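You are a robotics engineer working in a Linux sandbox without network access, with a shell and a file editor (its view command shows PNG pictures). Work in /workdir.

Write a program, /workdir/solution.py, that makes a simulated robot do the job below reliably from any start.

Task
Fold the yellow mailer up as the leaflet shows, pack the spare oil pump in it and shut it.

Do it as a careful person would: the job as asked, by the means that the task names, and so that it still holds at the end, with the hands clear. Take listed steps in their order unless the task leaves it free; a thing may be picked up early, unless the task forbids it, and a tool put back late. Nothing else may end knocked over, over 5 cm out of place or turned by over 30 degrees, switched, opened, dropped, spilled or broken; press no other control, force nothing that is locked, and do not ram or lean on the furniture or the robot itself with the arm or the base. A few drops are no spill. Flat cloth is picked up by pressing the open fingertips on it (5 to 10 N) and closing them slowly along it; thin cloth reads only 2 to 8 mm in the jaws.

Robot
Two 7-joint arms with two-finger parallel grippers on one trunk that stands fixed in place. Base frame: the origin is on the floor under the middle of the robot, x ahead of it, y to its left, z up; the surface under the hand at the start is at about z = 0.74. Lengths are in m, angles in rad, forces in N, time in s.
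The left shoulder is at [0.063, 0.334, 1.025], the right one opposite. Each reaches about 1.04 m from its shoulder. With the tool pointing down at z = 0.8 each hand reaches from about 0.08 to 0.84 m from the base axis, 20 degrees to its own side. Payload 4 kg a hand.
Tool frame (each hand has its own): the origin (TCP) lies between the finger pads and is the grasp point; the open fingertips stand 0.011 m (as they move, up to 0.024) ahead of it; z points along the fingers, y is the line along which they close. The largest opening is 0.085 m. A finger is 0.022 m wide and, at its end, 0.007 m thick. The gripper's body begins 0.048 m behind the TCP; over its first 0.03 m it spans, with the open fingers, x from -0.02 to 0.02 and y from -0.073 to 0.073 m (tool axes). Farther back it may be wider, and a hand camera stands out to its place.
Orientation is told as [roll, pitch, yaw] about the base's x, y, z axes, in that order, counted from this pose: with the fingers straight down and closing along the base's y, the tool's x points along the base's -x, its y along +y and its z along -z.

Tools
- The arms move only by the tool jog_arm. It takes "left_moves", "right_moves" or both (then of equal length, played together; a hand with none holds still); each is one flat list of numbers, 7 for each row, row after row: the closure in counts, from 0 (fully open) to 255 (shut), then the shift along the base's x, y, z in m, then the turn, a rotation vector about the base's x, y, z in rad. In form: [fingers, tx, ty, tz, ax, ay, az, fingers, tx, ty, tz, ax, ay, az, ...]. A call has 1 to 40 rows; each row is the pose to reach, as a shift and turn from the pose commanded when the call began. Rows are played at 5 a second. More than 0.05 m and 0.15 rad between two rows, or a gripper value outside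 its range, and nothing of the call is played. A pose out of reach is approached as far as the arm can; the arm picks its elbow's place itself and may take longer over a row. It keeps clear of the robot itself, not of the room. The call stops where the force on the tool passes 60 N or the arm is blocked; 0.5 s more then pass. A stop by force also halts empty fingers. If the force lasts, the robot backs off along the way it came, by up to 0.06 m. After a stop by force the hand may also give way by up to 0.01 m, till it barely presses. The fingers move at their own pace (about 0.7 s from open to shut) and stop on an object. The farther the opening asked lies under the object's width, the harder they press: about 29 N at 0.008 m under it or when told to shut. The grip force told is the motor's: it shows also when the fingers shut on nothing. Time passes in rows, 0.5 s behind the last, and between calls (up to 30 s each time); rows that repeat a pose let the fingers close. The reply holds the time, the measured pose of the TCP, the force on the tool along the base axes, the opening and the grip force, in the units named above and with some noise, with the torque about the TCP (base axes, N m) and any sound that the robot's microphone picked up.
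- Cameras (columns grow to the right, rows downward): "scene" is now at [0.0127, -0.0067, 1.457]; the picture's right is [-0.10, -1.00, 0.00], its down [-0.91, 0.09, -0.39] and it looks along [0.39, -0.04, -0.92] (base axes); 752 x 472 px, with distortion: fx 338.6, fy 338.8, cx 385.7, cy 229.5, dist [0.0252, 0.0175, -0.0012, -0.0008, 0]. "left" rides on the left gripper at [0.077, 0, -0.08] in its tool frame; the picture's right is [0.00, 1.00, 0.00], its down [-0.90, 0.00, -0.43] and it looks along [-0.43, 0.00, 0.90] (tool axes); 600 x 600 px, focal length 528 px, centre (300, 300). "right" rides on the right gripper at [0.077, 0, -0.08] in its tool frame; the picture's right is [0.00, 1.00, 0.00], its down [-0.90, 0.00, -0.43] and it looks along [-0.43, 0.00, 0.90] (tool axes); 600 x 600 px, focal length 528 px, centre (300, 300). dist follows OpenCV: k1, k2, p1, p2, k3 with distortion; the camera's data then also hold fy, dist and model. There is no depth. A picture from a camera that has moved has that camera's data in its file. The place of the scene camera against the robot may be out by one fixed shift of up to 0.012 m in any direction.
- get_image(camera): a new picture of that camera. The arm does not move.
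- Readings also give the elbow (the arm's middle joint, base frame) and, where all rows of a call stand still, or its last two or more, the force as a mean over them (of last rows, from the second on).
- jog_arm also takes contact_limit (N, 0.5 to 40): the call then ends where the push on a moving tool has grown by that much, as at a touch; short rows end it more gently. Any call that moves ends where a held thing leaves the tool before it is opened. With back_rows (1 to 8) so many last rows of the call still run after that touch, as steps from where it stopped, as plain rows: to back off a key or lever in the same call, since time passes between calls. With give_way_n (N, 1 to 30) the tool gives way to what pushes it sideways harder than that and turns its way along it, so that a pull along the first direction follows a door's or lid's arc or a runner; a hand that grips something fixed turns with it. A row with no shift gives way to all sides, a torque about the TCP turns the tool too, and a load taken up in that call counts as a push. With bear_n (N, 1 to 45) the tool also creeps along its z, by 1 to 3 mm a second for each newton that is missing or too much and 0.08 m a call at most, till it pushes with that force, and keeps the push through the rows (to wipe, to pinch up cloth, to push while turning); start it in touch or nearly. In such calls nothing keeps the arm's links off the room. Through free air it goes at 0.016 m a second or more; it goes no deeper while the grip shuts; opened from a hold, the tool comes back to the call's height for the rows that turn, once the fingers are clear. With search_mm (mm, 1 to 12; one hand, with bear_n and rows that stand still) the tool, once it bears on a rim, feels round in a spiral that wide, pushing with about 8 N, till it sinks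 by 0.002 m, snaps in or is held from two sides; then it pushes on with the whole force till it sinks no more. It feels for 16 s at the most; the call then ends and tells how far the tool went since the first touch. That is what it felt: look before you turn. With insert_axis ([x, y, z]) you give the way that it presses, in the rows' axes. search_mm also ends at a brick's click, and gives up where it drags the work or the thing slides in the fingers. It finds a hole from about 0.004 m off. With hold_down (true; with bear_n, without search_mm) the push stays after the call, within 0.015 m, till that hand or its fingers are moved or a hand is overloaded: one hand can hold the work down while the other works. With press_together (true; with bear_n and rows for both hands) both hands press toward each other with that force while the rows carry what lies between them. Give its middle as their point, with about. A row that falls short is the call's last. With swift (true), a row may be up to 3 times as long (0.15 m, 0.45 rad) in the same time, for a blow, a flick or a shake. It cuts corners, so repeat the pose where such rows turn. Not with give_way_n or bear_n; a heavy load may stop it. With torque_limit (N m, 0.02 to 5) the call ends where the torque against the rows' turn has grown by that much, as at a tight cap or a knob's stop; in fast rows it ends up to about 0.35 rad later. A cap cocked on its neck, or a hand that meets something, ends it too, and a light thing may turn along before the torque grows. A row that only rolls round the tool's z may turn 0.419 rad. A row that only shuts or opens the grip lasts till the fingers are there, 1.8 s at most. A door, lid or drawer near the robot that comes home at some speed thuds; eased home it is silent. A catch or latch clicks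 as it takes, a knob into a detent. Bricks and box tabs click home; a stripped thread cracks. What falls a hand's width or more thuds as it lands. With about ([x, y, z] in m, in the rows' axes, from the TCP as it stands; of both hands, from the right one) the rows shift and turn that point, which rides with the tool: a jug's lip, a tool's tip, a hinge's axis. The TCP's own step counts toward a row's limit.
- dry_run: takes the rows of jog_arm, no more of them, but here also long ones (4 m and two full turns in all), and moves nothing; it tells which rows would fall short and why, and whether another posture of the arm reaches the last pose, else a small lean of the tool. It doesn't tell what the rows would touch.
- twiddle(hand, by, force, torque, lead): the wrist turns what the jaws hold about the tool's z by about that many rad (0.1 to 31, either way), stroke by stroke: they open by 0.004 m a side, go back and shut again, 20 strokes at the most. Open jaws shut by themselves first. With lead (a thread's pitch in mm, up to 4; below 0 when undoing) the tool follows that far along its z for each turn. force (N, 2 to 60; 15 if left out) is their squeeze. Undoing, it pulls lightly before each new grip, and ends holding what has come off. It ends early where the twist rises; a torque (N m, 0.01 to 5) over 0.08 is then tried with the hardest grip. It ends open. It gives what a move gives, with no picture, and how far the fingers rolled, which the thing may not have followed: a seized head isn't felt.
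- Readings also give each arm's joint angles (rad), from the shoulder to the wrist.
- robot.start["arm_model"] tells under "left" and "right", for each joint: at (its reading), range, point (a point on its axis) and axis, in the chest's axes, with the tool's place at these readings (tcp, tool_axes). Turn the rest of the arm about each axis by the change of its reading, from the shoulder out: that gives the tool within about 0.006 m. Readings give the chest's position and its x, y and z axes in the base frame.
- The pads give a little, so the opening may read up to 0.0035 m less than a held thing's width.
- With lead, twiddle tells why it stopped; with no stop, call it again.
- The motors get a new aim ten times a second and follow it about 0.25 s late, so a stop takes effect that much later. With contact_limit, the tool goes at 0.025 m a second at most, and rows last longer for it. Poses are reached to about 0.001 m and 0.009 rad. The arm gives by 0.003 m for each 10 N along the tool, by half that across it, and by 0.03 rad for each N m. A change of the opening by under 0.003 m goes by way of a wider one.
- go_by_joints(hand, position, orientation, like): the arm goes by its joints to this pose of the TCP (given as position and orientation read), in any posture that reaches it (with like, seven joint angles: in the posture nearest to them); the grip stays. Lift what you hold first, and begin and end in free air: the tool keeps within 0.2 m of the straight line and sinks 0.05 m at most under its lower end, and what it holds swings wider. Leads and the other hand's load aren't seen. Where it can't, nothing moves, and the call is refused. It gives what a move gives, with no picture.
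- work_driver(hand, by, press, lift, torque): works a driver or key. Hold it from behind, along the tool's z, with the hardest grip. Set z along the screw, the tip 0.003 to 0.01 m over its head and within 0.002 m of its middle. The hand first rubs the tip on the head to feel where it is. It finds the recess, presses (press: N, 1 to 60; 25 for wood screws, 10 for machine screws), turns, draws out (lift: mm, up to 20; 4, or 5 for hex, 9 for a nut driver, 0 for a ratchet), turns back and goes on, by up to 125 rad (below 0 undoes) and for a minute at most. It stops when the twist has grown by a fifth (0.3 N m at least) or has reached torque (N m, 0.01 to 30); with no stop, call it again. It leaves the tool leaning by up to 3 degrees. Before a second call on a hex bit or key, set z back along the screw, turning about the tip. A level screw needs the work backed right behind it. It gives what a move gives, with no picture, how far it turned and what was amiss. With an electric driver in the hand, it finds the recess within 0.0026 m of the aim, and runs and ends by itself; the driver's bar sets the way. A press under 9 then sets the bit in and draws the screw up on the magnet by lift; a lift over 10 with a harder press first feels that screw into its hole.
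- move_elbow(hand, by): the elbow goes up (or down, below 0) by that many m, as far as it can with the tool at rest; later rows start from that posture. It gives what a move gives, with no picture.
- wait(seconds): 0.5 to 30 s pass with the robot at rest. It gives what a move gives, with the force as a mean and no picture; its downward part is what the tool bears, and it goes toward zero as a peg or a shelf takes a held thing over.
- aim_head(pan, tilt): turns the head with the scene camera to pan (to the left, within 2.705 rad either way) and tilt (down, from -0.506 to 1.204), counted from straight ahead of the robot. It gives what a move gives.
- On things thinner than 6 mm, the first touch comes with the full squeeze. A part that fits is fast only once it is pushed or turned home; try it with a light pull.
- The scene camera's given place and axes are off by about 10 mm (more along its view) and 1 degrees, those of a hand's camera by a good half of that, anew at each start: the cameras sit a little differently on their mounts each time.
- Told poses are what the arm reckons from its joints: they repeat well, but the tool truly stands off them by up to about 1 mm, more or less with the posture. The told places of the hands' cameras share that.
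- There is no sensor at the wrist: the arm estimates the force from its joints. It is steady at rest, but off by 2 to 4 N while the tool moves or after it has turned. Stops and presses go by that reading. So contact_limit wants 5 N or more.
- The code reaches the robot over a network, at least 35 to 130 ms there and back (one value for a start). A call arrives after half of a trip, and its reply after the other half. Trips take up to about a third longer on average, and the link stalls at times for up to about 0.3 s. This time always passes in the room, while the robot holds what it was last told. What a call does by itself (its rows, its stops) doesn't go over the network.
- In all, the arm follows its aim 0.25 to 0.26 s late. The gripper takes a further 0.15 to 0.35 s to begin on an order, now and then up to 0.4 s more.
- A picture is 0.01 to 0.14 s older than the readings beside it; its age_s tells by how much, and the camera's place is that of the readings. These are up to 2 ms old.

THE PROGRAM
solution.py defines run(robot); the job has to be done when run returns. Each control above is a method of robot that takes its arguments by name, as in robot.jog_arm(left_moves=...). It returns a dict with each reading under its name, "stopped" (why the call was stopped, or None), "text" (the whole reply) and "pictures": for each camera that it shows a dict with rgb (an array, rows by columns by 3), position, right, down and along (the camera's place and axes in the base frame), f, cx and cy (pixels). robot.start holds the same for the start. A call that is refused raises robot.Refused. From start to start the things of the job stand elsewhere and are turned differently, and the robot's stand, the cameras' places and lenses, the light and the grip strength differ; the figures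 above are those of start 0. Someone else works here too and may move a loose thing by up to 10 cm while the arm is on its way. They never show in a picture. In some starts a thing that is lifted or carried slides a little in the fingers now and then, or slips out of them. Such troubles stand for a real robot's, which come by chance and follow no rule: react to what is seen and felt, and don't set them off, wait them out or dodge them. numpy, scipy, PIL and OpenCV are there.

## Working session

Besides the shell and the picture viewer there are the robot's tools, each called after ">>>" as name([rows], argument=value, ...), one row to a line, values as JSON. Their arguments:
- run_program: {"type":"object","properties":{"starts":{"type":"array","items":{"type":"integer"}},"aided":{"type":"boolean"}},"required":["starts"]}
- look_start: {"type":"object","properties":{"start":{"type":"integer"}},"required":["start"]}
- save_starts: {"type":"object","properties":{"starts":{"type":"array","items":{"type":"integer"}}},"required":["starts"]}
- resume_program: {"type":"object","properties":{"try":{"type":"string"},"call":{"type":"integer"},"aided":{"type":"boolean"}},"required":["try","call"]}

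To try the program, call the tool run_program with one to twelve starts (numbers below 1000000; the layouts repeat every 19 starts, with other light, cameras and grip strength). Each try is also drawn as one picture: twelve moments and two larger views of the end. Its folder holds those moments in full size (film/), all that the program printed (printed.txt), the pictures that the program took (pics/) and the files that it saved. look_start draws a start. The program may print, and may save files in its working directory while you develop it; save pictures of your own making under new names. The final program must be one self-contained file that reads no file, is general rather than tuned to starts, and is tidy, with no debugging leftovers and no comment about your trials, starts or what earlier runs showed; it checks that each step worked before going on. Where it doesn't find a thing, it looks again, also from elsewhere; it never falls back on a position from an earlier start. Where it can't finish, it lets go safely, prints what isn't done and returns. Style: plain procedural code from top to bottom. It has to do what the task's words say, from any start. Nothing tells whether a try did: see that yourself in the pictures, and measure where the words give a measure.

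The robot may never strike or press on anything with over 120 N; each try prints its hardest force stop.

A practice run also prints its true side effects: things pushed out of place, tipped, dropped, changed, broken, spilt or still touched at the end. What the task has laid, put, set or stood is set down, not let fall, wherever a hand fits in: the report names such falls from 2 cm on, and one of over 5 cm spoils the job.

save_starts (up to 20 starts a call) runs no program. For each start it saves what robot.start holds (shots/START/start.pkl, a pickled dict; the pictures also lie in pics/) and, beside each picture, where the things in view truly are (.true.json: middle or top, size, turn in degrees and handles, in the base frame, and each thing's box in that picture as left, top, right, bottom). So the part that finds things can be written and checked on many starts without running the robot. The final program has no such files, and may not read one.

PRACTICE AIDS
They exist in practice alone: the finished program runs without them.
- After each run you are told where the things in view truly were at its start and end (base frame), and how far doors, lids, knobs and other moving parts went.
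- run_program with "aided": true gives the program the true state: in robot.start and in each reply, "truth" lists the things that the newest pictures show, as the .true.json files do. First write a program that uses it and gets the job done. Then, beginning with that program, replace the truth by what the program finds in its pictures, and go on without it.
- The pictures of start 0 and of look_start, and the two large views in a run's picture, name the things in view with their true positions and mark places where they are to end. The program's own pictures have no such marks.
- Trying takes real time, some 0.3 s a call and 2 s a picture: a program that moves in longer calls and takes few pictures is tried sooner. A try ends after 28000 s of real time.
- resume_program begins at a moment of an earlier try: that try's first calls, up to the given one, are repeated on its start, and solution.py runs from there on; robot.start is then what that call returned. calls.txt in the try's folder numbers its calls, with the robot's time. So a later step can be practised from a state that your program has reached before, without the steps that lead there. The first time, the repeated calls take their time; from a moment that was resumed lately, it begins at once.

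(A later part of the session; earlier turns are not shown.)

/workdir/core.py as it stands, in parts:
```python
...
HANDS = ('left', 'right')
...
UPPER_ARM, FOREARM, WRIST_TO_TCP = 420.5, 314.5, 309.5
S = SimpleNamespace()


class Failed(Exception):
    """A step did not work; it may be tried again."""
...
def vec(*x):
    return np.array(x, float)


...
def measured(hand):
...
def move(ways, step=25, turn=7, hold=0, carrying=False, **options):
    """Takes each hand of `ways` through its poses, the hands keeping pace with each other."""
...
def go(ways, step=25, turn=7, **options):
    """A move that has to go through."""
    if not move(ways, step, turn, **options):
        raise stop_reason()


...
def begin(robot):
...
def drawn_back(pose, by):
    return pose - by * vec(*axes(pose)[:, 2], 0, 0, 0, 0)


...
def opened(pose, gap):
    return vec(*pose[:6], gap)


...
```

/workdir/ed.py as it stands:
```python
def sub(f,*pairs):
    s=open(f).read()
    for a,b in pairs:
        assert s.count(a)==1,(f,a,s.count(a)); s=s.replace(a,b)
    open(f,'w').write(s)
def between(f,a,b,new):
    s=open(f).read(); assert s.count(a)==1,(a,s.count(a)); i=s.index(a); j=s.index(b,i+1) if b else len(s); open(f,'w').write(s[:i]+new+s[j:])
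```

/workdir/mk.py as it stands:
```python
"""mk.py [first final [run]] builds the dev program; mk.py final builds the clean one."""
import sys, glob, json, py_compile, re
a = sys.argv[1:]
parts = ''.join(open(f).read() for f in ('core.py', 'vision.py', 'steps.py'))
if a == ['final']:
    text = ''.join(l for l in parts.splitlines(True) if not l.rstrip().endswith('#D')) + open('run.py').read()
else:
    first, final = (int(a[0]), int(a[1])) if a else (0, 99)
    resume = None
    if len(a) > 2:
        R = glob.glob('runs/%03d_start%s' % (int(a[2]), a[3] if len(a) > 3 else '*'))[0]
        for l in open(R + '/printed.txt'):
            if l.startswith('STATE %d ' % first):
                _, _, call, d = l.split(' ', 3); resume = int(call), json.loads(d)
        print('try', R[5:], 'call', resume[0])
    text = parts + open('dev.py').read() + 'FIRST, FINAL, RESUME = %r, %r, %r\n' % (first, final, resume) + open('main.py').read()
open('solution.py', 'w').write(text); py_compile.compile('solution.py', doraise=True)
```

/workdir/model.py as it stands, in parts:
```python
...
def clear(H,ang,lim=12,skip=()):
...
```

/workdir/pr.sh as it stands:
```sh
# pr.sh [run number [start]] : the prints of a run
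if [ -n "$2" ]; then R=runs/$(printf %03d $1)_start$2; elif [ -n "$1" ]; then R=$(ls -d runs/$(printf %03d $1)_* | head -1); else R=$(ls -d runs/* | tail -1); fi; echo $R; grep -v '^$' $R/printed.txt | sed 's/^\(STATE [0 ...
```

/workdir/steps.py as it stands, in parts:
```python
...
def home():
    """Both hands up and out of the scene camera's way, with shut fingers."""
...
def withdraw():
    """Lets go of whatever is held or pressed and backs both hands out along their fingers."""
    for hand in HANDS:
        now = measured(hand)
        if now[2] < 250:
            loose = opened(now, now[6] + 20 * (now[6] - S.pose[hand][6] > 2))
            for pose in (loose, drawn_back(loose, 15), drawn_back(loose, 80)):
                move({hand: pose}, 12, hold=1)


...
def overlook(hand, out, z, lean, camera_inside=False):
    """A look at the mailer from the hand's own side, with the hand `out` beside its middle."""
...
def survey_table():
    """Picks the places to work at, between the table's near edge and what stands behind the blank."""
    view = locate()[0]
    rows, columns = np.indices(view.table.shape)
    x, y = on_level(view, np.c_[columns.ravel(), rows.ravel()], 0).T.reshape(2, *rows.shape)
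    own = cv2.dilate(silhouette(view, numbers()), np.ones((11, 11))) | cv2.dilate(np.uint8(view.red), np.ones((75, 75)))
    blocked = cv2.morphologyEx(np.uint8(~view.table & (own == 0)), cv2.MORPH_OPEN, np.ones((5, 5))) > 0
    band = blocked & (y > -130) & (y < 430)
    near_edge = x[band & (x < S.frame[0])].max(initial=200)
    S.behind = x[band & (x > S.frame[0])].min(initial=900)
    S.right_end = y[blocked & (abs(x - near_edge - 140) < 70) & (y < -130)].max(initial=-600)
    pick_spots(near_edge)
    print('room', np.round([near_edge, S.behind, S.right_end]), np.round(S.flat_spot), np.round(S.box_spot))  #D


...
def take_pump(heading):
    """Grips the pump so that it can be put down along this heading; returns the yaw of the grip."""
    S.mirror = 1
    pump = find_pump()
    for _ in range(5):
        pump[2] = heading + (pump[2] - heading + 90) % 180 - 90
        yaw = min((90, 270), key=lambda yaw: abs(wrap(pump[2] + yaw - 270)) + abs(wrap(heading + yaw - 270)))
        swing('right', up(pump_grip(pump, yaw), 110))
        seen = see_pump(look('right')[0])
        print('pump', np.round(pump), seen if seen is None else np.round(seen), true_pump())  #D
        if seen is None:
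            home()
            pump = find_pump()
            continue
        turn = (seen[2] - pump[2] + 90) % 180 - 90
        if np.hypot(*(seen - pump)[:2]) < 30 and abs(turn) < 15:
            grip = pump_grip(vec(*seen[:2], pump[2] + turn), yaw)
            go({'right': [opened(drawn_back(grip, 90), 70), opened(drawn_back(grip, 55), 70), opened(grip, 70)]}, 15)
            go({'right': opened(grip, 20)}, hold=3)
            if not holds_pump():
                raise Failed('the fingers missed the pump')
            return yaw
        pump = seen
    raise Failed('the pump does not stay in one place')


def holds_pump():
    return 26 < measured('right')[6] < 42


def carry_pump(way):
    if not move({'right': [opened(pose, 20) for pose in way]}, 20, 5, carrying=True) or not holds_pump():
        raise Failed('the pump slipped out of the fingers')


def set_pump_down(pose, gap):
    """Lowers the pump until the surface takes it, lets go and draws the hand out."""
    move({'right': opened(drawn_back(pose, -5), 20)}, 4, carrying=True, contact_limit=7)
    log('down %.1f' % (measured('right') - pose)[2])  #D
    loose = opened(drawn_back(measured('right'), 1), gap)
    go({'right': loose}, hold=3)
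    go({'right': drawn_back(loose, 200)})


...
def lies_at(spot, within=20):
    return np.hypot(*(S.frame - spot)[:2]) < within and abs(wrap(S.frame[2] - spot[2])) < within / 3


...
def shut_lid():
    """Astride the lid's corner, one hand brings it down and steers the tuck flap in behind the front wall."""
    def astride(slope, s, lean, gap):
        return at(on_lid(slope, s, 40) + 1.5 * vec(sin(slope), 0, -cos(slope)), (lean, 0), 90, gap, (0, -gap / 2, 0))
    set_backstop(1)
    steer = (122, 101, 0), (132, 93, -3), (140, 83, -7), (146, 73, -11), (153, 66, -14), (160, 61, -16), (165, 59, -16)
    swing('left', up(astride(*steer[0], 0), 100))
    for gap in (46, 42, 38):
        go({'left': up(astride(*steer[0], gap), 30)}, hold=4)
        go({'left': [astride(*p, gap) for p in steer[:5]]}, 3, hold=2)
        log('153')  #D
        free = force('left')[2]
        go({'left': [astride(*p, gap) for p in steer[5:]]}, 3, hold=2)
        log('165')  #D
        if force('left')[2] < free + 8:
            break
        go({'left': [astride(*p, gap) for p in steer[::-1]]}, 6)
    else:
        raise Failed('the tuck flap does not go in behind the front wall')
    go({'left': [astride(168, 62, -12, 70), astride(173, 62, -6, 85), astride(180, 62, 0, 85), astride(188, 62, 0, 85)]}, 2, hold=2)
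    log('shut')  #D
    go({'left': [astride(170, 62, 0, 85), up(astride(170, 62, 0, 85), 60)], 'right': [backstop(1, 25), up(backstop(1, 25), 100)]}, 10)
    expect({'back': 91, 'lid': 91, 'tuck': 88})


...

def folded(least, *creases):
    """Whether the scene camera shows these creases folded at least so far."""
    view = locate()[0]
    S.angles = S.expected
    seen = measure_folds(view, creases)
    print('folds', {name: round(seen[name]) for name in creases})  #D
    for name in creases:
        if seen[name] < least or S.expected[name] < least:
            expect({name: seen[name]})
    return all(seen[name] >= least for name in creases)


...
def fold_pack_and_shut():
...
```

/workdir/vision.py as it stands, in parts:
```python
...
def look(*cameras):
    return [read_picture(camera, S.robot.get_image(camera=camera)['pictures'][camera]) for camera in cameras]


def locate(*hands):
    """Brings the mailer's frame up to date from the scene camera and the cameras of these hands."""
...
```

```bash
cd /workdir && cat > /tmp/e11.py <<'EOF'
import sys; sys.path.insert(0,'.')
from ed import *
sub('steps.py',("(46, 42, 38)","(45, 41, 37)"),
('''    for hand in HANDS:
        now = measured(hand)
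        if now[2] < 250:''','''    if holds_pump():
        move({'right': vec(*S.pose['right'][:2], 25, *S.pose['right'][3:])}, 4, carrying=True, contact_limit=7)
    for hand in HANDS:
        now = measured(hand)
        if now[2] < 250:'''),
("    return 26 < measured('right')[6] < 42","    return S.pose['right'][6] == PUMP_SQUEEZE and 26 < measured('right')[6] < 42"),
("go({'right': opened(grip, 20)}, hold=3)","go({'right': opened(grip, PUMP_SQUEEZE)}, hold=3)"),
("[opened(pose, 20) for pose in way]","[opened(pose, PUMP_SQUEEZE) for pose in way]"),
("opened(drawn_back(pose, -5), 20)","opened(drawn_back(pose, -5), PUMP_SQUEEZE)"),
('''def folded(least, *creases):
    """Whether the scene camera shows these creases folded at least so far."""
    view = locate()[0]
''','''def find_mailer():
    """Locates the mailer with the head, if need be together with a look from either hand; returns the head's view."""
    for helpers in ((), ('left',), ('right',)):
        for hand in helpers:
            overlook(hand, 130, 330, 0)
        try:
            locate(*helpers)
        except Failed:
            home()
            continue
        home()
        return look('scene')[0]
    raise Failed('the mailer is not to be found')


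def folded(least, *creases):
    """Whether the scene camera shows these creases folded at least so far."""
    view = find_mailer()
'''),
("""        locate()
        return lies_at(spot)""","""        find_mailer()
        return lies_at(spot)"""),
)
sub('steps.py',("""            locate(*helpers)
        except Failed:
            home()
            continue
        home()
        return look('scene')[0]
""","""            return locate(*helpers)[0]
        except Failed:
            pass
        finally:
            home()
"""))
sub('core.py',("S = SimpleNamespace()\n","PUMP_SQUEEZE = 20\nS = SimpleNamespace()\n"))
EOF
python3 /tmp/e11.py; cat > run.py <<'EOF'


def run(robot):
    begin(robot)
    try:
        fold_pack_and_shut()
        print('Done: the mailer is folded, the pump is in it and the lid is shut.')
    except (Failed, Hopeless, robot.Refused) as trouble:
        print(f'Not done: {trouble}. The steps after that are left undone too.')
        try:
            withdraw()
            home()
        except (Failed, Hopeless, robot.Refused):
            print('The hands could not be taken clear.')
EOF
mkdir -p bak/c; cp core.py vision.py steps.py dev.py run.py bak/c/; python3 mk.py
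```

```text
(no output)
```

>>> run_program(starts=[20,31,51,71,94,102], aided=true)

```text
start 20: the program ran to its end; ended at 987 s after 400 calls; force stops 1, the hardest at 60 N; side effects: none; picture: runs/056_start20/film.png
truly, at the start (base frame, m): yellow mailer middle [0.426, 0.239, 0.741], turned -169.0 degrees; spare oil pump middle [0.368, -0.03, 0.757], turned -62.0 degrees; yellow mailer inside top [0.427, 0.235, 0.743], turned -169.0 degrees; yellow mailer right lid wing middle [0.364, 0.055, 0.741], turned to 0.0 degrees (shut 90.0, open 0.0); yellow mailer lid middle [0.459, 0.076, 0.741], turned to -0.0 degrees (shut 90.0, open 0.0); yellow mailer tuck flap middle [0.474, -0.001, 0.741], turned to -0.0 degrees (shut 90.0, open 0.0); yellow mailer right back ear middle [0.335, 0.136, 0.741], turned to 0.0 degrees (shut 90.0, open 0.0); yellow mailer back wall middle [0.442, 0.156, 0.741], turned to -0.0 degrees (shut 90.0, open 0.0); yellow mailer left front ear middle [0.517, 0.342, 0.741], turned to -0.0 degrees (shut 90.0, open 0.0); yellow mailer left lid wing middle [0.554, 0.094, 0.741], turned to 0.0 degrees (shut 90.0, open 0.0); yellow mailer front wall middle [0.409, 0.321, 0.741], turned to 0.0 degrees (shut 90.0, open 0.0); yellow mailer right outer wall middle [0.312, 0.216, 0.741], turned to -0.0 degrees (shut 90.0, open 0.0); yellow mailer right wall top middle [0.282, 0.21, 0.741], turned to -0.0 degrees (shut 90.0, open 0.0); yellow mailer right inner wall middle [0.252, 0.204, 0.741], turned to -0.0 degrees (shut 90.0, open 0.0); yellow mailer left back ear middle [0.55, 0.179, 0.741], turned to 0.0 degrees (shut 90.0, open 0.0); yellow mailer left outer wall middle [0.54, 0.262, 0.741], turned to -0.0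 degrees (shut 90.0, open 0.0)
truly, at the end (base frame, m): yellow mailer middle [0.452, 0.158, 0.741], turned 91.0 degrees; spare oil pump middle [0.453, 0.164, 0.76], turned 91.0 degrees; yellow mailer inside top [0.448, 0.158, 0.743], turned 91.0 degrees; yellow mailer right wall top middle [0.45, 0.243, 0.796], turned to 93.1 degrees (shut 90.0, open 0.0); yellow mailer right outer wall middle [0.45, 0.246, 0.769], turned to 89.5 degrees (shut 90.0, open 0.0); yellow mailer right lid wing middle [0.45, 0.234, 0.774], turned to 91.8 degrees (shut 90.0, open 0.0); yellow mailer right inner wall middle [0.45, 0.239, 0.769], turned to 86.1 degrees (shut 90.0, open 0.0); yellow mailer lid middle [0.452, 0.158, 0.794], turned to 91.1 degrees (shut 90.0, open 0.0); yellow mailer back wall middle [0.396, 0.156, 0.769], turned to 91.4 degrees (shut 90.0, open 0.0); yellow mailer tuck flap middle [0.506, 0.159, 0.768], turned to 88.5 degrees (shut 90.0, open 0.0); yellow mailer front wall middle [0.51, 0.159, 0.769], turned to 87.9 degrees (shut 90.0, open 0.0); yellow mailer left wall top middle [0.454, 0.073, 0.796], turned to 92.2 degrees (shut 90.0, open 0.0); yellow mailer left outer wall middle [0.454, 0.069, 0.769], turned to 89.5 degrees (shut 90.0, open 0.0); yellow mailer left back ear middle [0.423, 0.072, 0.767], turned to 89.5 degrees (shut 90.0, open 0.0); yellow mailer left inner wall middle [0.454, 0.076, 0.769], turned to 87.0 degrees (shut 90.0, open 0.0); yellow mailer left lid wing middle [0.454, 0.081, 0.774], turned to 91.1 degrees (shut 90.0, open 0.0)
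truly, parts that move: yellow mailer right lid wing turns from 90 (shut) to 0 (open) degrees: 0 at the start, 0 to 155.5 on the way, 91.8 at the end; yellow mailer lid turns from 90 (shut) to 0 (open) degrees: -0 at the start, -0 to 91.1 on the way, 91.1 at the end; yellow mailer tuck flap turns from 90 (shut) to 0 (open) degrees: -0 at the start, -4.7 to 120.5 on the way, 88.5 at the end; yellow mailer right back ear turns from 90 (shut) to 0 (open) degrees: 0 at the start, -27.8 to 149.4 on the way, 89.5 at the end; yellow mailer back wall turns from 90 (shut) to 0 (open) degrees: -0 at the start, -0.1 to 148.1 on the way, 91.4 at the end; yellow mailer left front ear turns from 90 (shut) to 0 (open) degrees: -0 at the start, -34 to 150 on the way, 89.5 at the end; yellow mailer left lid wing turns from 90 (shut) to 0 (open) degrees: 0 at the start, 0 to 155.1 on the way, 91.1 at the end; yellow mailer front wall turns from 90 (shut) to 0 (open) degrees: 0 at the start, 0 to 148.3 on the way, 87.9 at the end

start 31: the program ran to its end; ended at 974 s after 383 calls; force stops 0; side effects: none; picture: runs/056_start31/film.png
truly, at the start (base frame, m): yellow mailer middle [0.512, -0.084, 0.741], turned -65.0 degrees; spare oil pump middle [0.448, -0.283, 0.757], turned 107.0 degrees; yellow mailer inside top [0.516, -0.082, 0.743], turned -65.0 degrees; yellow mailer left inner wall middle [0.438, 0.077, 0.741], turned to 0.0 degrees (shut 90.0, open 0.0); yellow mailer left wall top middle [0.451, 0.05, 0.741], turned to 0.0 degrees (shut 90.0, open 0.0); yellow mailer left outer wall middle [0.464, 0.022, 0.741], turned to -0.0 degrees (shut 90.0, open 0.0); yellow mailer left back ear middle [0.542, 0.051, 0.741], turned to 0.0 degrees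 (shut 90.0, open 0.0); yellow mailer left front ear middle [0.391, -0.018, 0.741], turned to -0.0 degrees (shut 90.0, open 0.0); yellow mailer right front ear middle [0.483, -0.218, 0.741], turned to -0.0 degrees (shut 90.0, open 0.0); yellow mailer left lid wing middle [0.624, 0.074, 0.741], turned to 0.0 degrees (shut 90.0, open 0.0); yellow mailer back wall middle [0.589, -0.049, 0.741], turned to -0.0 degrees (shut 90.0, open 0.0); yellow mailer right inner wall middle [0.586, -0.245, 0.741], turned to 0.0 degrees (shut 90.0, open 0.0); yellow mailer right wall top middle [0.573, -0.217, 0.741], turned to 0.0 degrees (shut 90.0, open 0.0); yellow mailer front wall middle [0.436, -0.118, 0.741], turned to 0.0 degrees (shut 90.0, open 0.0); yellow mailer right outer wall middle [0.56, -0.189, 0.741], turned to -0.0 degrees (shut 90.0, open 0.0); yellow mailer lid middle [0.663, -0.014, 0.741], turned to -0.0 degrees (shut 90.0, open 0.0)
truly, at the end (base frame, m): yellow mailer middle [0.457, 0.102, 0.741], turned 91.0 degrees; spare oil pump middle [0.457, 0.105, 0.76], turned -89.0 degrees; yellow mailer inside top [0.453, 0.102, 0.743], turned 91.0 degrees; yellow mailer right wall top middle [0.455, 0.187, 0.796], turned to 92.5 degrees (shut 90.0, open 0.0); yellow mailer left wall top middle [0.458, 0.017, 0.796], turned to 92.1 degrees (shut 90.0, open 0.0); yellow mailer right outer wall middle [0.455, 0.19, 0.769], turned to 89.5 degrees (shut 90.0, open 0.0); yellow mailer right lid wing middle [0.455, 0.178, 0.774], turned to 92.8 degrees (shut 90.0, open 0.0); yellow mailer right inner wall middle [0.455, 0.183, 0.769], turned to 86.8 degrees (shut 90.0, open 0.0); yellow mailer left outer wall middle [0.458, 0.013, 0.769], turned to 89.5 degrees (shut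 90.0, open 0.0); yellow mailer left back ear middle [0.427, 0.016, 0.767], turned to 89.5 degrees (shut 90.0, open 0.0); yellow mailer left lid wing middle [0.458, 0.026, 0.774], turned to 92.5 degrees (shut 90.0, open 0.0); yellow mailer left inner wall middle [0.458, 0.021, 0.769], turned to 87.2 degrees (shut 90.0, open 0.0); yellow mailer left front ear middle [0.491, 0.017, 0.769], turned to 89.5 degrees (shut 90.0, open 0.0); yellow mailer lid middle [0.456, 0.102, 0.794], turned to 91.1 degrees (shut 90.0, open 0.0); yellow mailer back wall middle [0.401, 0.101, 0.769], turned to 91.4 degrees (shut 90.0, open 0.0); yellow mailer tuck flap middle [0.511, 0.103, 0.768], turned to 88.4 degrees (shut 90.0, open 0.0)
truly, parts that move: yellow mailer left inner wall turns from 90 (shut) to 0 (open) degrees: 0 at the start, 0 to 106.4 on the way, 87.2 at the end; yellow mailer left wall top turns from 90 (shut) to 0 (open) degrees: 0 at the start, 0 to 98.4 on the way, 92.1 at the end; yellow mailer left outer wall turns from 90 (shut) to 0 (open) degrees: -0 at the start, -0.1 to 90.5 on the way, 89.5 at the end; yellow mailer left back ear turns from 90 (shut) to 0 (open) degrees: 0 at the start, -27.8 to 150.5 on the way, 89.5 at the end; yellow mailer left front ear turns from 90 (shut) to 0 (open) degrees: -0 at the start, -30.1 to 149.3 on the way, 89.5 at the end; yellow mailer right front ear turns from 90 (shut) to 0 (open) degrees: -0 at the start, -30.1 to 150.2 on the way, 89.5 at the end; yellow mailer left lid wing turns from 90 (shut) to 0 (open) degrees: 0 at the start, 0 to 156.3 on the way, 92.5 at the end; yellow mailer back wall turns from 90 (shut) to 0 (open) degrees: -0 at the start, -0.1 to 148 on the way, 91.4 at the end

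start 51: the program ran to its end; ended at 935 s after 390 calls; force stops 0; side effects: none; picture: runs/056_start51/film.png
truly, at the start (base frame, m): yellow mailer middle [0.471, 0.185, 0.741], turned -31.0 degrees; spare oil pump middle [0.503, -0.013, 0.757], turned -94.0 degrees; yellow mailer inside top [0.473, 0.188, 0.743], turned -31.0 degrees; yellow mailer tuck flap middle [0.596, 0.396, 0.741], turned to -0.0 degrees (shut 90.0, open 0.0); yellow mailer left lid wing middle [0.473, 0.379, 0.741], turned to 0.0 degrees (shut 90.0, open 0.0); yellow mailer lid middle [0.556, 0.328, 0.741], turned to -0.0 degrees (shut 90.0, open 0.0); yellow mailer right front ear middle [0.523, 0.058, 0.741], turned to -0.0 degrees (shut 90.0, open 0.0); yellow mailer left back ear middle [0.418, 0.312, 0.741], turned to 0.0 degrees (shut 90.0, open 0.0); yellow mailer right lid wing middle [0.64, 0.28, 0.741], turned to 0.0 degrees (shut 90.0, open 0.0); yellow mailer front wall middle [0.428, 0.113, 0.741], turned to 0.0 degrees (shut 90.0, open 0.0); yellow mailer back wall middle [0.514, 0.257, 0.741], turned to -0.0 degrees (shut 90.0, open 0.0); yellow mailer right outer wall middle [0.57, 0.126, 0.741], turned to -0.0 degrees (shut 90.0, open 0.0); yellow mailer right wall top middle [0.597, 0.11, 0.741], turned to 0.0 degrees (shut 90.0, open 0.0); yellow mailer right inner wall middle [0.623, 0.095, 0.741], turned to 0.0 degrees (shut 90.0, open 0.0); yellow mailer right back ear middle [0.607, 0.2, 0.741], turned to 0.0 degrees (shut 90.0, open 0.0); yellow mailer left front ear middle [0.334, 0.17, 0.741], turned to -0.0 degrees (shut 90.0, open 0.0)
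truly, at the end (base frame, m): yellow mailer middle [0.453, 0.131, 0.741], turned 91.0 degrees; spare oil pump middle [0.454, 0.135, 0.76], turned -90.0 degrees; yellow mailer inside top [0.449, 0.131, 0.743], turned 91.0 degrees; yellow mailer right wall top middle [0.452, 0.216, 0.796], turned to 92.3 degrees (shut 90.0, open 0.0); yellow mailer right outer wall middle [0.452, 0.219, 0.769], turned to 89.5 degrees (shut 90.0, open 0.0); yellow mailer right lid wing middle [0.452, 0.207, 0.774], turned to 91.1 degrees (shut 90.0, open 0.0); yellow mailer right inner wall middle [0.452, 0.212, 0.769], turned to 86.9 degrees (shut 90.0, open 0.0); yellow mailer left wall top middle [0.454, 0.045, 0.796], turned to 92.1 degrees (shut 90.0, open 0.0); yellow mailer lid middle [0.453, 0.131, 0.794], turned to 91.1 degrees (shut 90.0, open 0.0); yellow mailer left outer wall middle [0.454, 0.042, 0.769], turned to 89.5 degrees (shut 90.0, open 0.0); yellow mailer left back ear middle [0.423, 0.045, 0.767], turned to 89.5 degrees (shut 90.0, open 0.0); yellow mailer left inner wall middle [0.454, 0.049, 0.769], turned to 87.2 degrees (shut 90.0, open 0.0); yellow mailer left lid wing middle [0.454, 0.055, 0.774], turned to 93.2 degrees (shut 90.0, open 0.0); yellow mailer back wall middle [0.397, 0.13, 0.769], turned to 91.4 degrees (shut 90.0, open 0.0); yellow mailer left front ear middle [0.487, 0.046, 0.769], turned to 89.5 degrees (shut 90.0, open 0.0); yellow mailer tuck flap middle [0.507, 0.131, 0.768], turned to 88.4 degrees (shut 90.0, open 0.0)
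truly, parts that move: yellow mailer tuck flap turns from 90 (shut) to 0 (open) degrees: -0 at the start, -6.2 to 120 on the way, 88.4 at the end; yellow mailer left lid wing turns from 90 (shut) to 0 (open) degrees: 0 at the start, 0 to 157.6 on the way, 93.2 at the end; yellow mailer lid turns from 90 (shut) to 0 (open) degrees: -0 at the start, -0.3 to 91.1 on the way, 91.1 at the end; yellow mailer right front ear turns from 90 (shut) to 0 (open) degrees: -0 at the start, -32.3 to 149.7 on the way, 89.5 at the end; yellow mailer left back ear turns from 90 (shut) to 0 (open) degrees: 0 at the start, -27.8 to 150.1 on the way, 89.5 at the end; yellow mailer right lid wing turns from 90 (shut) to 0 (open) degrees: 0 at the start, 0 to 154.2 on the way, 91.1 at the end; yellow mailer front wall turns from 90 (shut) to 0 (open) degrees: 0 at the start, 0 to 147.9 on the way, 87.2 at the end; yellow mailer back wall turns from 90 (shut) to 0 (open) degrees: -0 at the start, -0.1 to 148.1 on the way, 91.4 at the end

start 71: the program ran to its end; ended at 970 s after 396 calls; force stops 0; side effects: none; picture: runs/056_start71/film.png
truly, at the start (base frame, m): yellow mailer middle [0.456, 0.363, 0.741], turned -64.0 degrees; spare oil pump middle [0.485, -0.076, 0.757], turned 118.0 degrees; yellow mailer inside top [0.46, 0.364, 0.743], turned -64.0 degrees; yellow mailer right front ear middle [0.43, 0.228, 0.741], turned to -0.0 degrees (shut 90.0, open 0.0); yellow mailer left inner wall middle [0.379, 0.522, 0.741], turned to 0.0 degrees (shut 90.0, open 0.0); yellow mailer left back ear middle [0.483, 0.498, 0.741], turned to 0.0 degrees (shut 90.0, open 0.0); yellow mailer left wall top middle [0.392, 0.495, 0.741], turned to 0.0 degrees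 (shut 90.0, open 0.0); yellow mailer right inner wall middle [0.533, 0.203, 0.741], turned to 0.0 degrees (shut 90.0, open 0.0); yellow mailer right wall top middle [0.52, 0.231, 0.741], turned to 0.0 degrees (shut 90.0, open 0.0); yellow mailer left outer wall middle [0.406, 0.467, 0.741], turned to -0.0 degrees (shut 90.0, open 0.0); yellow mailer left lid wing middle [0.565, 0.523, 0.741], turned to 0.0 degrees (shut 90.0, open 0.0); yellow mailer right outer wall middle [0.507, 0.258, 0.741], turned to -0.0 degrees (shut 90.0, open 0.0); yellow mailer front wall middle [0.381, 0.326, 0.741], turned to 0.0 degrees (shut 90.0, open 0.0); yellow mailer left front ear middle [0.334, 0.425, 0.741], turned to -0.0 degrees (shut 90.0, open 0.0); yellow mailer back wall middle [0.532, 0.399, 0.741], turned to -0.0 degrees (shut 90.0, open 0.0); yellow mailer lid middle [0.606, 0.435, 0.741], turned to -0.0 degrees (shut 90.0, open 0.0)
truly, at the end (base frame, m): yellow mailer middle [0.458, 0.15, 0.741], turned 91.0 degrees; spare oil pump middle [0.459, 0.149, 0.76], turned 91.0 degrees; yellow mailer inside top [0.454, 0.15, 0.743], turned 91.0 degrees; yellow mailer right wall top middle [0.456, 0.235, 0.796], turned to 92.2 degrees (shut 90.0, open 0.0); yellow mailer right outer wall middle [0.456, 0.238, 0.769], turned to 89.5 degrees (shut 90.0, open 0.0); yellow mailer right lid wing middle [0.456, 0.226, 0.774], turned to 92.8 degrees (shut 90.0, open 0.0); yellow mailer right inner wall middle [0.456, 0.231, 0.769], turned to 87.0 degrees (shut 90.0, open 0.0); yellow mailer lid middle [0.458, 0.15, 0.794], turned to 91.1 degrees (shut 90.0, open 0.0); yellow mailer back wall middle [0.402, 0.149, 0.769], turned to 91.4 degrees (shut 90.0, open 0.0); yellow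 mailer left wall top middle [0.46, 0.065, 0.796], turned to 92.1 degrees (shut 90.0, open 0.0); yellow mailer tuck flap middle [0.512, 0.151, 0.768], turned to 88.4 degrees (shut 90.0, open 0.0); yellow mailer front wall middle [0.516, 0.151, 0.769], turned to 87.1 degrees (shut 90.0, open 0.0); yellow mailer left outer wall middle [0.46, 0.061, 0.769], turned to 89.5 degrees (shut 90.0, open 0.0); yellow mailer left back ear middle [0.429, 0.064, 0.767], turned to 89.5 degrees (shut 90.0, open 0.0); yellow mailer left inner wall middle [0.46, 0.068, 0.769], turned to 87.2 degrees (shut 90.0, open 0.0); yellow mailer left lid wing middle [0.46, 0.074, 0.774], turned to 93.9 degrees (shut 90.0, open 0.0)
truly, parts that move: yellow mailer right front ear turns from 90 (shut) to 0 (open) degrees: -0 at the start, -27.9 to 149.9 on the way, 89.5 at the end; yellow mailer left inner wall turns from 90 (shut) to 0 (open) degrees: 0 at the start, 0 to 108.8 on the way, 87.2 at the end; yellow mailer left back ear turns from 90 (shut) to 0 (open) degrees: 0 at the start, -28.3 to 150 on the way, 89.5 at the end; yellow mailer left wall top turns from 90 (shut) to 0 (open) degrees: 0 at the start, -0.1 to 98.3 on the way, 92.1 at the end; yellow mailer right inner wall turns from 90 (shut) to 0 (open) degrees: 0 at the start, 0 to 108.2 on the way, 87 at the end; yellow mailer right wall top turns from 90 (shut) to 0 (open) degrees: 0 at the start, -0.8 to 98.1 on the way, 92.2 at the end; yellow mailer left outer wall turns from 90 (shut) to 0 (open) degrees: -0 at the start, -0.1 to 90.5 on the way, 89.5 at the end; yellow mailer left lid wing turns from 90 (shut) to 0 (open) degrees: 0 at the start, 0 to 158.6 on the way, 93.9 at the end

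start 94: the program ran to its end; ended at 946 s after 384 calls; force stops 1, the hardest at 60 N; side effects: none; picture: runs/056_start94/film.png
truly, at the start (base frame, m): yellow mailer middle [0.402, 0.063, 0.741], turned -52.0 degrees; spare oil pump middle [0.415, -0.179, 0.757], turned 158.0 degrees; yellow mailer inside top [0.405, 0.066, 0.743], turned -52.0 degrees; yellow mailer right inner wall middle [0.511, -0.076, 0.741], turned to 0.0 degrees (shut 90.0, open 0.0); yellow mailer right wall top middle [0.492, -0.052, 0.741], turned to 0.0 degrees (shut 90.0, open 0.0); yellow mailer right front ear middle [0.404, -0.074, 0.741], turned to -0.0 degrees (shut 90.0, open 0.0); yellow mailer right outer wall middle [0.473, -0.028, 0.741], turned to -0.0 degrees (shut 90.0, open 0.0); yellow mailer right back ear middle [0.534, 0.028, 0.741], turned to 0.0 degrees (shut 90.0, open 0.0); yellow mailer left lid wing middle [0.474, 0.243, 0.741], turned to 0.0 degrees (shut 90.0, open 0.0); yellow mailer lid middle [0.533, 0.166, 0.741], turned to -0.0 degrees (shut 90.0, open 0.0); yellow mailer left back ear middle [0.399, 0.201, 0.741], turned to 0.0 degrees (shut 90.0, open 0.0); mailer leaflet middle [0.736, 0.034, 0.873], turned -97.0 degrees; yellow mailer tuck flap middle [0.595, 0.215, 0.741], turned to -0.0 degrees (shut 90.0, open 0.0); yellow mailer back wall middle [0.468, 0.115, 0.741], turned to -0.0 degrees (shut 90.0, open 0.0); yellow mailer front wall middle [0.336, 0.012, 0.741], turned to 0.0 degrees (shut 90.0, open 0.0); yellow mailer right lid wing middle [0.593, 0.091, 0.741], turned to 0.0 degrees (shut 90.0, open 0.0)
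truly, at the end (base frame, m): yellow mailer middle [0.454, 0.101, 0.741], turned 91.0 degrees; spare oil pump middle [0.453, 0.106, 0.76], turned -90.0 degrees; yellow mailer inside top [0.45, 0.101, 0.743], turned 91.0 degrees; yellow mailer right wall top middle [0.452, 0.187, 0.796], turned to 92.3 degrees (shut 90.0, open 0.0); yellow mailer left wall top middle [0.455, 0.016, 0.796], turned to 92.2 degrees (shut 90.0, open 0.0); yellow mailer right outer wall middle [0.452, 0.19, 0.769], turned to 89.5 degrees (shut 90.0, open 0.0); yellow mailer right lid wing middle [0.453, 0.178, 0.774], turned to 91.6 degrees (shut 90.0, open 0.0); yellow mailer right inner wall middle [0.453, 0.183, 0.769], turned to 86.9 degrees (shut 90.0, open 0.0); yellow mailer left outer wall middle [0.455, 0.013, 0.769], turned to 89.5 degrees (shut 90.0, open 0.0); yellow mailer left back ear middle [0.424, 0.016, 0.767], turned to 89.5 degrees (shut 90.0, open 0.0); yellow mailer left inner wall middle [0.455, 0.02, 0.769], turned to 87.0 degrees (shut 90.0, open 0.0); yellow mailer left lid wing middle [0.455, 0.026, 0.774], turned to 94.2 degrees (shut 90.0, open 0.0); yellow mailer left front ear middle [0.487, 0.017, 0.768], turned to 89.5 degrees (shut 90.0, open 0.0); yellow mailer lid middle [0.453, 0.101, 0.794], turned to 91.1 degrees (shut 90.0, open 0.0); yellow mailer back wall middle [0.398, 0.101, 0.769], turned to 91.4 degrees (shut 90.0, open 0.0); yellow mailer tuck flap middle [0.508, 0.102, 0.768], turned to 88.5 degrees (shut 90.0, open 0.0)
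truly, parts that move: yellow mailer right inner wall turns from 90 (shut) to 0 (open) degrees: 0 at the start, 0 to 108.3 on the way, 86.9 at the end; yellow mailer right wall top turns from 90 (shut) to 0 (open) degrees: 0 at the start, -0.8 to 98.2 on the way, 92.3 at the end; yellow mailer right front ear turns from 90 (shut) to 0 (open) degrees: -0 at the start, -37.9 to 149.5 on the way, 89.5 at the end; yellow mailer right outer wall turns from 90 (shut) to 0 (open) degrees: -0 at the start, -0.1 to 90.5 on the way, 89.5 at the end; yellow mailer right back ear turns from 90 (shut) to 0 (open) degrees: 0 at the start, -29 to 150.7 on the way, 89.5 at the end; yellow mailer left lid wing turns from 90 (shut) to 0 (open) degrees: 0 at the start, 0 to 159.3 on the way, 94.2 at the end; yellow mailer lid turns from 90 (shut) to 0 (open) degrees: -0 at the start, -0.8 to 91.1 on the way, 91.1 at the end; yellow mailer left back ear turns from 90 (shut) to 0 (open) degrees: 0 at the start, -29 to 153.4 on the way, 89.5 at the end

start 102: the program ran to its end; ended at 1040 s after 434 calls; force stops 0; side effects: none; picture: runs/056_start102/film.png
truly, at the start (base frame, m): yellow mailer middle [0.469, 0.135, 0.741], turned -176.0 degrees; spare oil pump middle [0.557, -0.181, 0.757], turned -138.0 degrees; yellow mailer inside top [0.469, 0.131, 0.743], turned -176.0 degrees; yellow mailer tuck flap middle [0.484, -0.11, 0.741], turned to -0.0 degrees (shut 90.0, open 0.0); yellow mailer lid middle [0.479, -0.031, 0.741], turned to -0.0 degrees (shut 90.0, open 0.0); yellow mailer left lid wing middle [0.576, -0.027, 0.741], turned to 0.0 degrees (shut 90.0, open 0.0); yellow mailer front wall middle [0.463, 0.218, 0.741], turned to 0.0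 degrees (shut 90.0, open 0.0); yellow mailer right lid wing middle [0.382, -0.039, 0.741], turned to 0.0 degrees (shut 90.0, open 0.0); yellow mailer right front ear middle [0.354, 0.21, 0.741], turned to -0.0 degrees (shut 90.0, open 0.0); yellow mailer left front ear middle [0.573, 0.224, 0.741], turned to -0.0 degrees (shut 90.0, open 0.0); yellow mailer back wall middle [0.474, 0.051, 0.741], turned to -0.0 degrees (shut 90.0, open 0.0); yellow mailer left back ear middle [0.583, 0.059, 0.741], turned to 0.0 degrees (shut 90.0, open 0.0); yellow mailer right outer wall middle [0.353, 0.127, 0.741], turned to -0.0 degrees (shut 90.0, open 0.0); yellow mailer left outer wall middle [0.584, 0.142, 0.741], turned to -0.0 degrees (shut 90.0, open 0.0); yellow mailer right wall top middle [0.322, 0.126, 0.741], turned to -0.0 degrees (shut 90.0, open 0.0); yellow mailer left wall top middle [0.615, 0.144, 0.741], turned to 0.0 degrees (shut 90.0, open 0.0)
truly, at the end (base frame, m): yellow mailer middle [0.453, 0.103, 0.741], turned 90.0 degrees; spare oil pump middle [0.451, 0.104, 0.76], turned 89.0 degrees; yellow mailer inside top [0.449, 0.103, 0.743], turned 90.0 degrees; yellow mailer right wall top middle [0.452, 0.188, 0.796], turned to 92.6 degrees (shut 90.0, open 0.0); yellow mailer left wall top middle [0.453, 0.018, 0.796], turned to 92.2 degrees (shut 90.0, open 0.0); yellow mailer right outer wall middle [0.452, 0.192, 0.769], turned to 89.5 degrees (shut 90.0, open 0.0); yellow mailer right lid wing middle [0.452, 0.18, 0.774], turned to 90.6 degrees (shut 90.0, open 0.0); yellow mailer right inner wall middle [0.452, 0.184, 0.769], turned to 86.7 degrees (shut 90.0, open 0.0); yellow mailer left outer wall middle [0.453, 0.014, 0.769], turned to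 89.5 degrees (shut 90.0, open 0.0); yellow mailer left back ear middle [0.422, 0.018, 0.767], turned to 89.5 degrees (shut 90.0, open 0.0); yellow mailer left inner wall middle [0.453, 0.022, 0.769], turned to 87.0 degrees (shut 90.0, open 0.0); yellow mailer left lid wing middle [0.453, 0.028, 0.774], turned to 95.0 degrees (shut 90.0, open 0.0); yellow mailer left front ear middle [0.486, 0.018, 0.769], turned to 89.5 degrees (shut 90.0, open 0.0); yellow mailer lid middle [0.452, 0.103, 0.794], turned to 91.1 degrees (shut 90.0, open 0.0); yellow mailer back wall middle [0.397, 0.103, 0.769], turned to 91.4 degrees (shut 90.0, open 0.0); yellow mailer tuck flap middle [0.507, 0.103, 0.768], turned to 88.4 degrees (shut 90.0, open 0.0)
truly, parts that move: yellow mailer tuck flap turns from 90 (shut) to 0 (open) degrees: -0 at the start, -6 to 121.4 on the way, 88.4 at the end; yellow mailer lid turns from 90 (shut) to 0 (open) degrees: -0 at the start, -1.5 to 91.1 on the way, 91.1 at the end; yellow mailer left lid wing turns from 90 (shut) to 0 (open) degrees: 0 at the start, 0 to 160.4 on the way, 95 at the end; yellow mailer front wall turns from 90 (shut) to 0 (open) degrees: 0 at the start, 0 to 147.7 on the way, 87.5 at the end; yellow mailer right lid wing turns from 90 (shut) to 0 (open) degrees: 0 at the start, 0 to 153.3 on the way, 90.6 at the end; yellow mailer right front ear turns from 90 (shut) to 0 (open) degrees: -0 at the start, -31.3 to 151.5 on the way, 89.5 at the end; yellow mailer left front ear turns from 90 (shut) to 0 (open) degrees: -0 at the start, -31.3 to 149.9 on the way, 89.5 at the end; yellow mailer back wall turns from 90 (shut) to 0 (open) degrees: -0 at the start, -0.1 to 148.1 on the way, 91.4 at the end
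```

```bash
cd /workdir; ls; wc -l core.py vision.py steps.py run.py dev.py; sh pr.sh 56 20 | grep -n 'STOPPED\|==\|DRIFT\|REFUSED' | head -80
```

```text
__pycache__
arm.py
bak
base.py
c1.py
chk.py
clr.py
core.py
dev.py
ed.py
fake.py
lay.py
main.py
mk.py
model.py
mont.py
over.py
pics
pr.sh
rect.py
run.py
runs
shots
sil.py
solution.py
start0
steps.py
t1.py
t2.py
t3.py
top.py
tr.py
v
vision.py
vt.py
  232 core.py
  273 vision.py
  723 steps.py
   14 run.py
  100 dev.py
 1342 total
10:== move the pump aside #10 t=35
12: STOPPED #18 stopped in row 6 (right hand): the force on the tool changed by as much as was asked; the commanded pose now l
17:== slide the blank #24 t=58
18: STOPPED #31 stopped in row 6 (left hand): the force on the tool passed its limit at 60 N (the readings are from after the 
23:== slide the blank #41 t=89
27:== slide the blank #53 t=120
32:== line up the cameras #65 t=149
39:== fold the front wall #96 t=235
50:== raise the back wall #119 t=291
62:== set the back wall #151 t=368
70:== fold the right ears #171 t=418
71:== turn the box #171 t=418
83:== fold the left ears #204 t=506
92:== fold the right side #226 t=566
104: STOPPED #262 stopped in row 6 (right hand): the held thing left the tool; the commanded pose is now the measured one
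114:== fold the left side #274 t=667
133:== pack the pump #315 t=750
137: STOPPED #325 stopped in row 6 (right hand): the force on the tool changed by as much as was asked; the commanded pose now l
143:== fold the right wing #333 t=785
151:== fold the left wing #348 t=826
159:== fold the tuck flap #363 t=868
166:== bend the lid #373 t=895
173:== shut the lid #386 t=938
```

```bash
cd /workdir; cat core.py
```

```text
import re

import numpy as np
import cv2
from types import SimpleNamespace
from scipy.ndimage import map_coordinates
from scipy.spatial import cKDTree
from scipy.spatial.transform import Rotation

HANDS = ('left', 'right')
DOWN = np.diag([-1.0, 1.0, -1.0])
SHOULDERS = {'left': (62, 335, 1025), 'right': (62, -335, 1025)}
UPPER_ARM, FOREARM, WRIST_TO_TCP = 420.5, 314.5, 309.5
PUMP_SQUEEZE = 20
S = SimpleNamespace()


class Failed(Exception):
    """A step did not work; it may be tried again."""


class Hopeless(Exception):
    """The job cannot be finished safely."""


def vec(*x):
    return np.array(x, float)


def rot(v):
    """Rotation matrix of a rotation vector in degrees."""
    return Rotation.from_rotvec(np.radians(v)).as_matrix()


def cos(a):
    return np.cos(np.radians(a))


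def sin(a):
    return np.sin(np.radians(a))


def wrap(a):
    return (a + 180) % 360 - 180


# ---------------------------------------------------------------- arms
# A pose is [x, y, z of the TCP, lean towards x, lean towards y, yaw, opening].

def axes(pose):
    return rot([-pose[4], pose[3], 0]) @ rot([0, 0, pose[5]]) @ DOWN


def tip_reach(gap):
    """How far the fingertips stand ahead of the TCP."""
    return np.sqrt(57.5 ** 2 - (gap / 2 - 5.5) ** 2) - 33.2


def counts(gap):
    return round(float(np.interp(gap, [0, 5.5, 8.4, 18.5, 35.3, 52.3, 68.4, 85.2], [255, 240, 230, 200, 150, 100, 50, 0])))


def measured(hand):
    turn = Rotation.from_euler('xyz', S.reply[hand + '_orientation']).as_matrix()
    up = turn[:, 2]
    lean = up[:2] / max(np.hypot(*up[:2]), 1e-9) * np.degrees(np.arccos(min(up[2], 1)))
    twist = rot([lean[1], -lean[0], 0]) @ turn
    yaw = np.degrees(np.arctan2(twist[1, 0], twist[0, 0]))
    near = S.pose[hand][5]
    place = 1000 * vec(*S.reply[hand + '_position']) - vec(0, 0, S.table)
    return vec(*place, *lean, near + wrap(yaw - near), 1000 * S.reply[hand + '_finger_gap'])


def at(tip, lean=(0, 0), yaw=0, gap=0, off=(0, 0, 0)):
    """Pose with the point `off` (tool axes, from between the fingertips) at `tip`; all in the mailer's frame."""
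    turn = rot([0, 0, S.frame[2]]) @ np.diag([1, S.mirror, 1])
    pose = vec(0, 0, 0, *(turn @ vec(*lean, 0))[:2], (S.frame[2] + S.mirror * yaw) % 360, gap)
    point = vec(off[0], S.mirror * off[1], off[2] + tip_reach(gap))
    pose[:3] = vec(*S.frame[:2], 0) + turn @ vec(*tip) - axes(pose) @ point
    return pose


def move(ways, step=25, turn=7, hold=0, carrying=False, **options):
    """Takes each hand of `ways` through its poses, the hands keeping pace with each other."""
    ways = {hand: np.atleast_2d(way) for hand, way in ways.items()}
    rows = {hand: [S.pose[hand]] for hand in ways}
    for k in range(max(map(len, ways.values()))):
        goals = {hand: way[min(k, len(way) - 1)] for hand, way in ways.items()}
        spans = [goals[hand] - rows[hand][-1] for hand in ways]
        n = max(max(np.linalg.norm(d[:3]) / step, np.linalg.norm(d[3:6]) / turn, 1) for d in spans)
        for hand in ways:
            rows[hand] += list(np.linspace(rows[hand][-1], goals[hand], int(np.ceil(n)) + 1)[1:])
    rows = {hand: r[1:] + r[-1:] * hold for hand, r in rows.items()}
    slips = 0
    while any(rows.values()):
        n = 40
        for hand, r in rows.items():
            far = [k for k, pose in enumerate(r[:n]) if np.linalg.norm(pose[3:6] - S.pose[hand][3:6]) > 165]
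            n = min([n] + far)
        call = {}
        for hand, r in rows.items():
            back = axes(S.pose[hand]).T
            call[hand + '_moves'] = [float(x) for pose in r[:n] for x in (
                counts(pose[6]), *(pose[:3] - S.pose[hand][:3]) / 1000,
                *Rotation.from_matrix(axes(pose) @ back).as_rotvec())]
        note(S.robot.jog_arm(**call, **options))
        stop = S.reply['stopped']
        for hand, r in rows.items():
            S.pose[hand] = vec(*measured(hand)[:6], S.pose[hand][6]) if stop else r[:n][-1]
        if stop:
            slips += 1
            if carrying or 'left the tool' not in stop or slips > 4:
                return False
            n = int(re.search(r'row (\d+)', stop)[1]) - 1
        rows = {hand: r[n:] for hand, r in rows.items()}
    return True


def go(ways, step=25, turn=7, **options):
    """A move that has to go through."""
    if not move(ways, step, turn, **options):
        raise stop_reason()


def stop_reason():
    return (Hopeless if 'blocked' in S.reply['stopped'] else Failed)('a move was stopped: ' + S.reply['stopped'])


def wrist(hand, pose):
    """From the shoulder to the wrist."""
    return drawn_back(pose, WRIST_TO_TCP)[:3] + vec(0, 0, S.table) - SHOULDERS[hand]


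def within_reach(hand, pose):
    """The pose, leaning towards the shoulder as far as the arm needs."""
    for _ in range(8):
        arm = wrist(hand, pose)
        if np.linalg.norm(arm) > UPPER_ARM + FOREARM - 35:
            pose = pose - 3 * vec(0, 0, 0, *arm[:2], 0, 0) / np.hypot(*arm[:2])
    return pose


def posture(hand, pose, elbow_in):
    """Joint angles for a pose, with the wrist unwound and the elbow up or turned inwards, away from the room."""
    side = 1 if hand == 'right' else -1
    x, y, z = arm = wrist(hand, pose)
    bend = np.arccos(np.clip((arm @ arm - UPPER_ARM ** 2 - FOREARM ** 2) / (2 * UPPER_ARM * FOREARM), -1, 1))
    pitch = np.arctan2(np.hypot(x, y), z) - np.arctan2(FOREARM * np.sin(bend), UPPER_ARM + FOREARM * np.cos(bend))
    upper = rot(-side * elbow_in * arm / np.linalg.norm(arm)) @ Rotation.from_euler('ZY', [np.arctan2(y, x), pitch]).as_matrix()
    lower = upper @ rot([0, np.degrees(bend), 0])
    shoulder, end = (Rotation.from_matrix(turn).as_euler('ZYZ') for turn in (upper, lower.T @ axes(pose) * [-1, -1, 1]))
    if abs(shoulder[2]) > np.pi / 2:
        shoulder = shoulder * [1, -1, 1] - np.pi * np.sign(shoulder) * [1, 0, 1]
    return (vec(*shoulder, bend, *end) * [side, 1, -side, 1, -side, 1, -side]).tolist()


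def swing(hand, pose, elbow_in=0):
    """To a pose in free air by the joints."""
    turn = Rotation.from_matrix(axes(pose) @ DOWN).as_euler('xyz')
    place = (pose[:3] + vec(0, 0, S.table)) / 1000
    like = posture(hand, pose, elbow_in)
    try:
        note(S.robot.go_by_joints(hand=hand, position=place.tolist(), orientation=turn.tolist(), like=like))
    except S.robot.Refused:
        print('   REFUSED', hand, np.round(pose))  #D
        go({hand: [raised(S.pose[hand], 260), raised(pose, 260), pose]}, 40)
        return
    if S.reply['stopped']:
        S.pose[hand] = opened(measured(hand), S.pose[hand][6])
        raise stop_reason()
    S.pose[hand] = opened(pose, S.pose[hand][6])


def note(reply):
    """Keeps the newest readings; a row that fell short counts as a stop."""
    S.reply = {**S.reply, **reply}
    for key in reply:
        if 'out of reach' in key:
            S.reply['stopped'] = f'{key}: {reply[key]}'
    return reply


def wait(seconds):
    note(S.robot.wait(seconds=seconds))


def begin(robot):
    S.robot, S.reply, S.table, S.mirror, S.pose = robot, dict(robot.start), 740.0, 1, {}
    S.frame, S.mounts = vec(450, 130, 0), np.zeros(18)
    S.angles = S.expected = dict.fromkeys(PANELS, 0.0)
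    for hand in HANDS:
        wound = S.reply[hand + '_joint angles'][6] * (-1 if hand == 'left' else 1)
        S.pose[hand] = vec(0, 0, 0, 0, 0, 180 + np.degrees(wound), 0)
        S.pose[hand] = measured(hand)


def raised(pose, z):
    """The pose lifted to at least z, and nearly upright."""
    return vec(*pose[:2], max(z, pose[2]), *pose[3:5] * min(1, 25 / max(np.hypot(*pose[3:5]), 1)), *pose[5:])


def drawn_back(pose, by):
    return pose - by * vec(*axes(pose)[:, 2], 0, 0, 0, 0)


def up(pose, by):
    return pose + vec(0, 0, by, 0, 0, 0, 0)


def opened(pose, gap):
    return vec(*pose[:6], gap)


def rest_pose(hand):
    return vec(430, 380 if hand == 'left' else -200, 290, 0, 0, 180, 0)


def against(point, normal, lean=(0, 0), yaw=0):
    """Pose whose shut fingertips just touch the plane through `point` that faces along `normal`."""
    pose = at(point, lean, yaw)
    out = rot([0, 0, S.frame[2]]) @ (vec(*normal) * [1, S.mirror, 1])
    x, y, z = -out @ axes(pose)
    bulge = max(8 * abs(x) + 6.5 * abs(y) + 3 * np.hypot(x, z) - 3 * z, 7.5 * abs(x) + 12.5 * abs(y) - 6 * z)
    return pose + bulge * vec(*out, 0, 0, 0, 0)


def on_card(u, v, lean=(0, 0), yaw=0):
    return against((u, v, 3), (0, 0, 1), lean, yaw)


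def force(hand):
    return vec(*S.reply[hand + '_wrist_force'])
```

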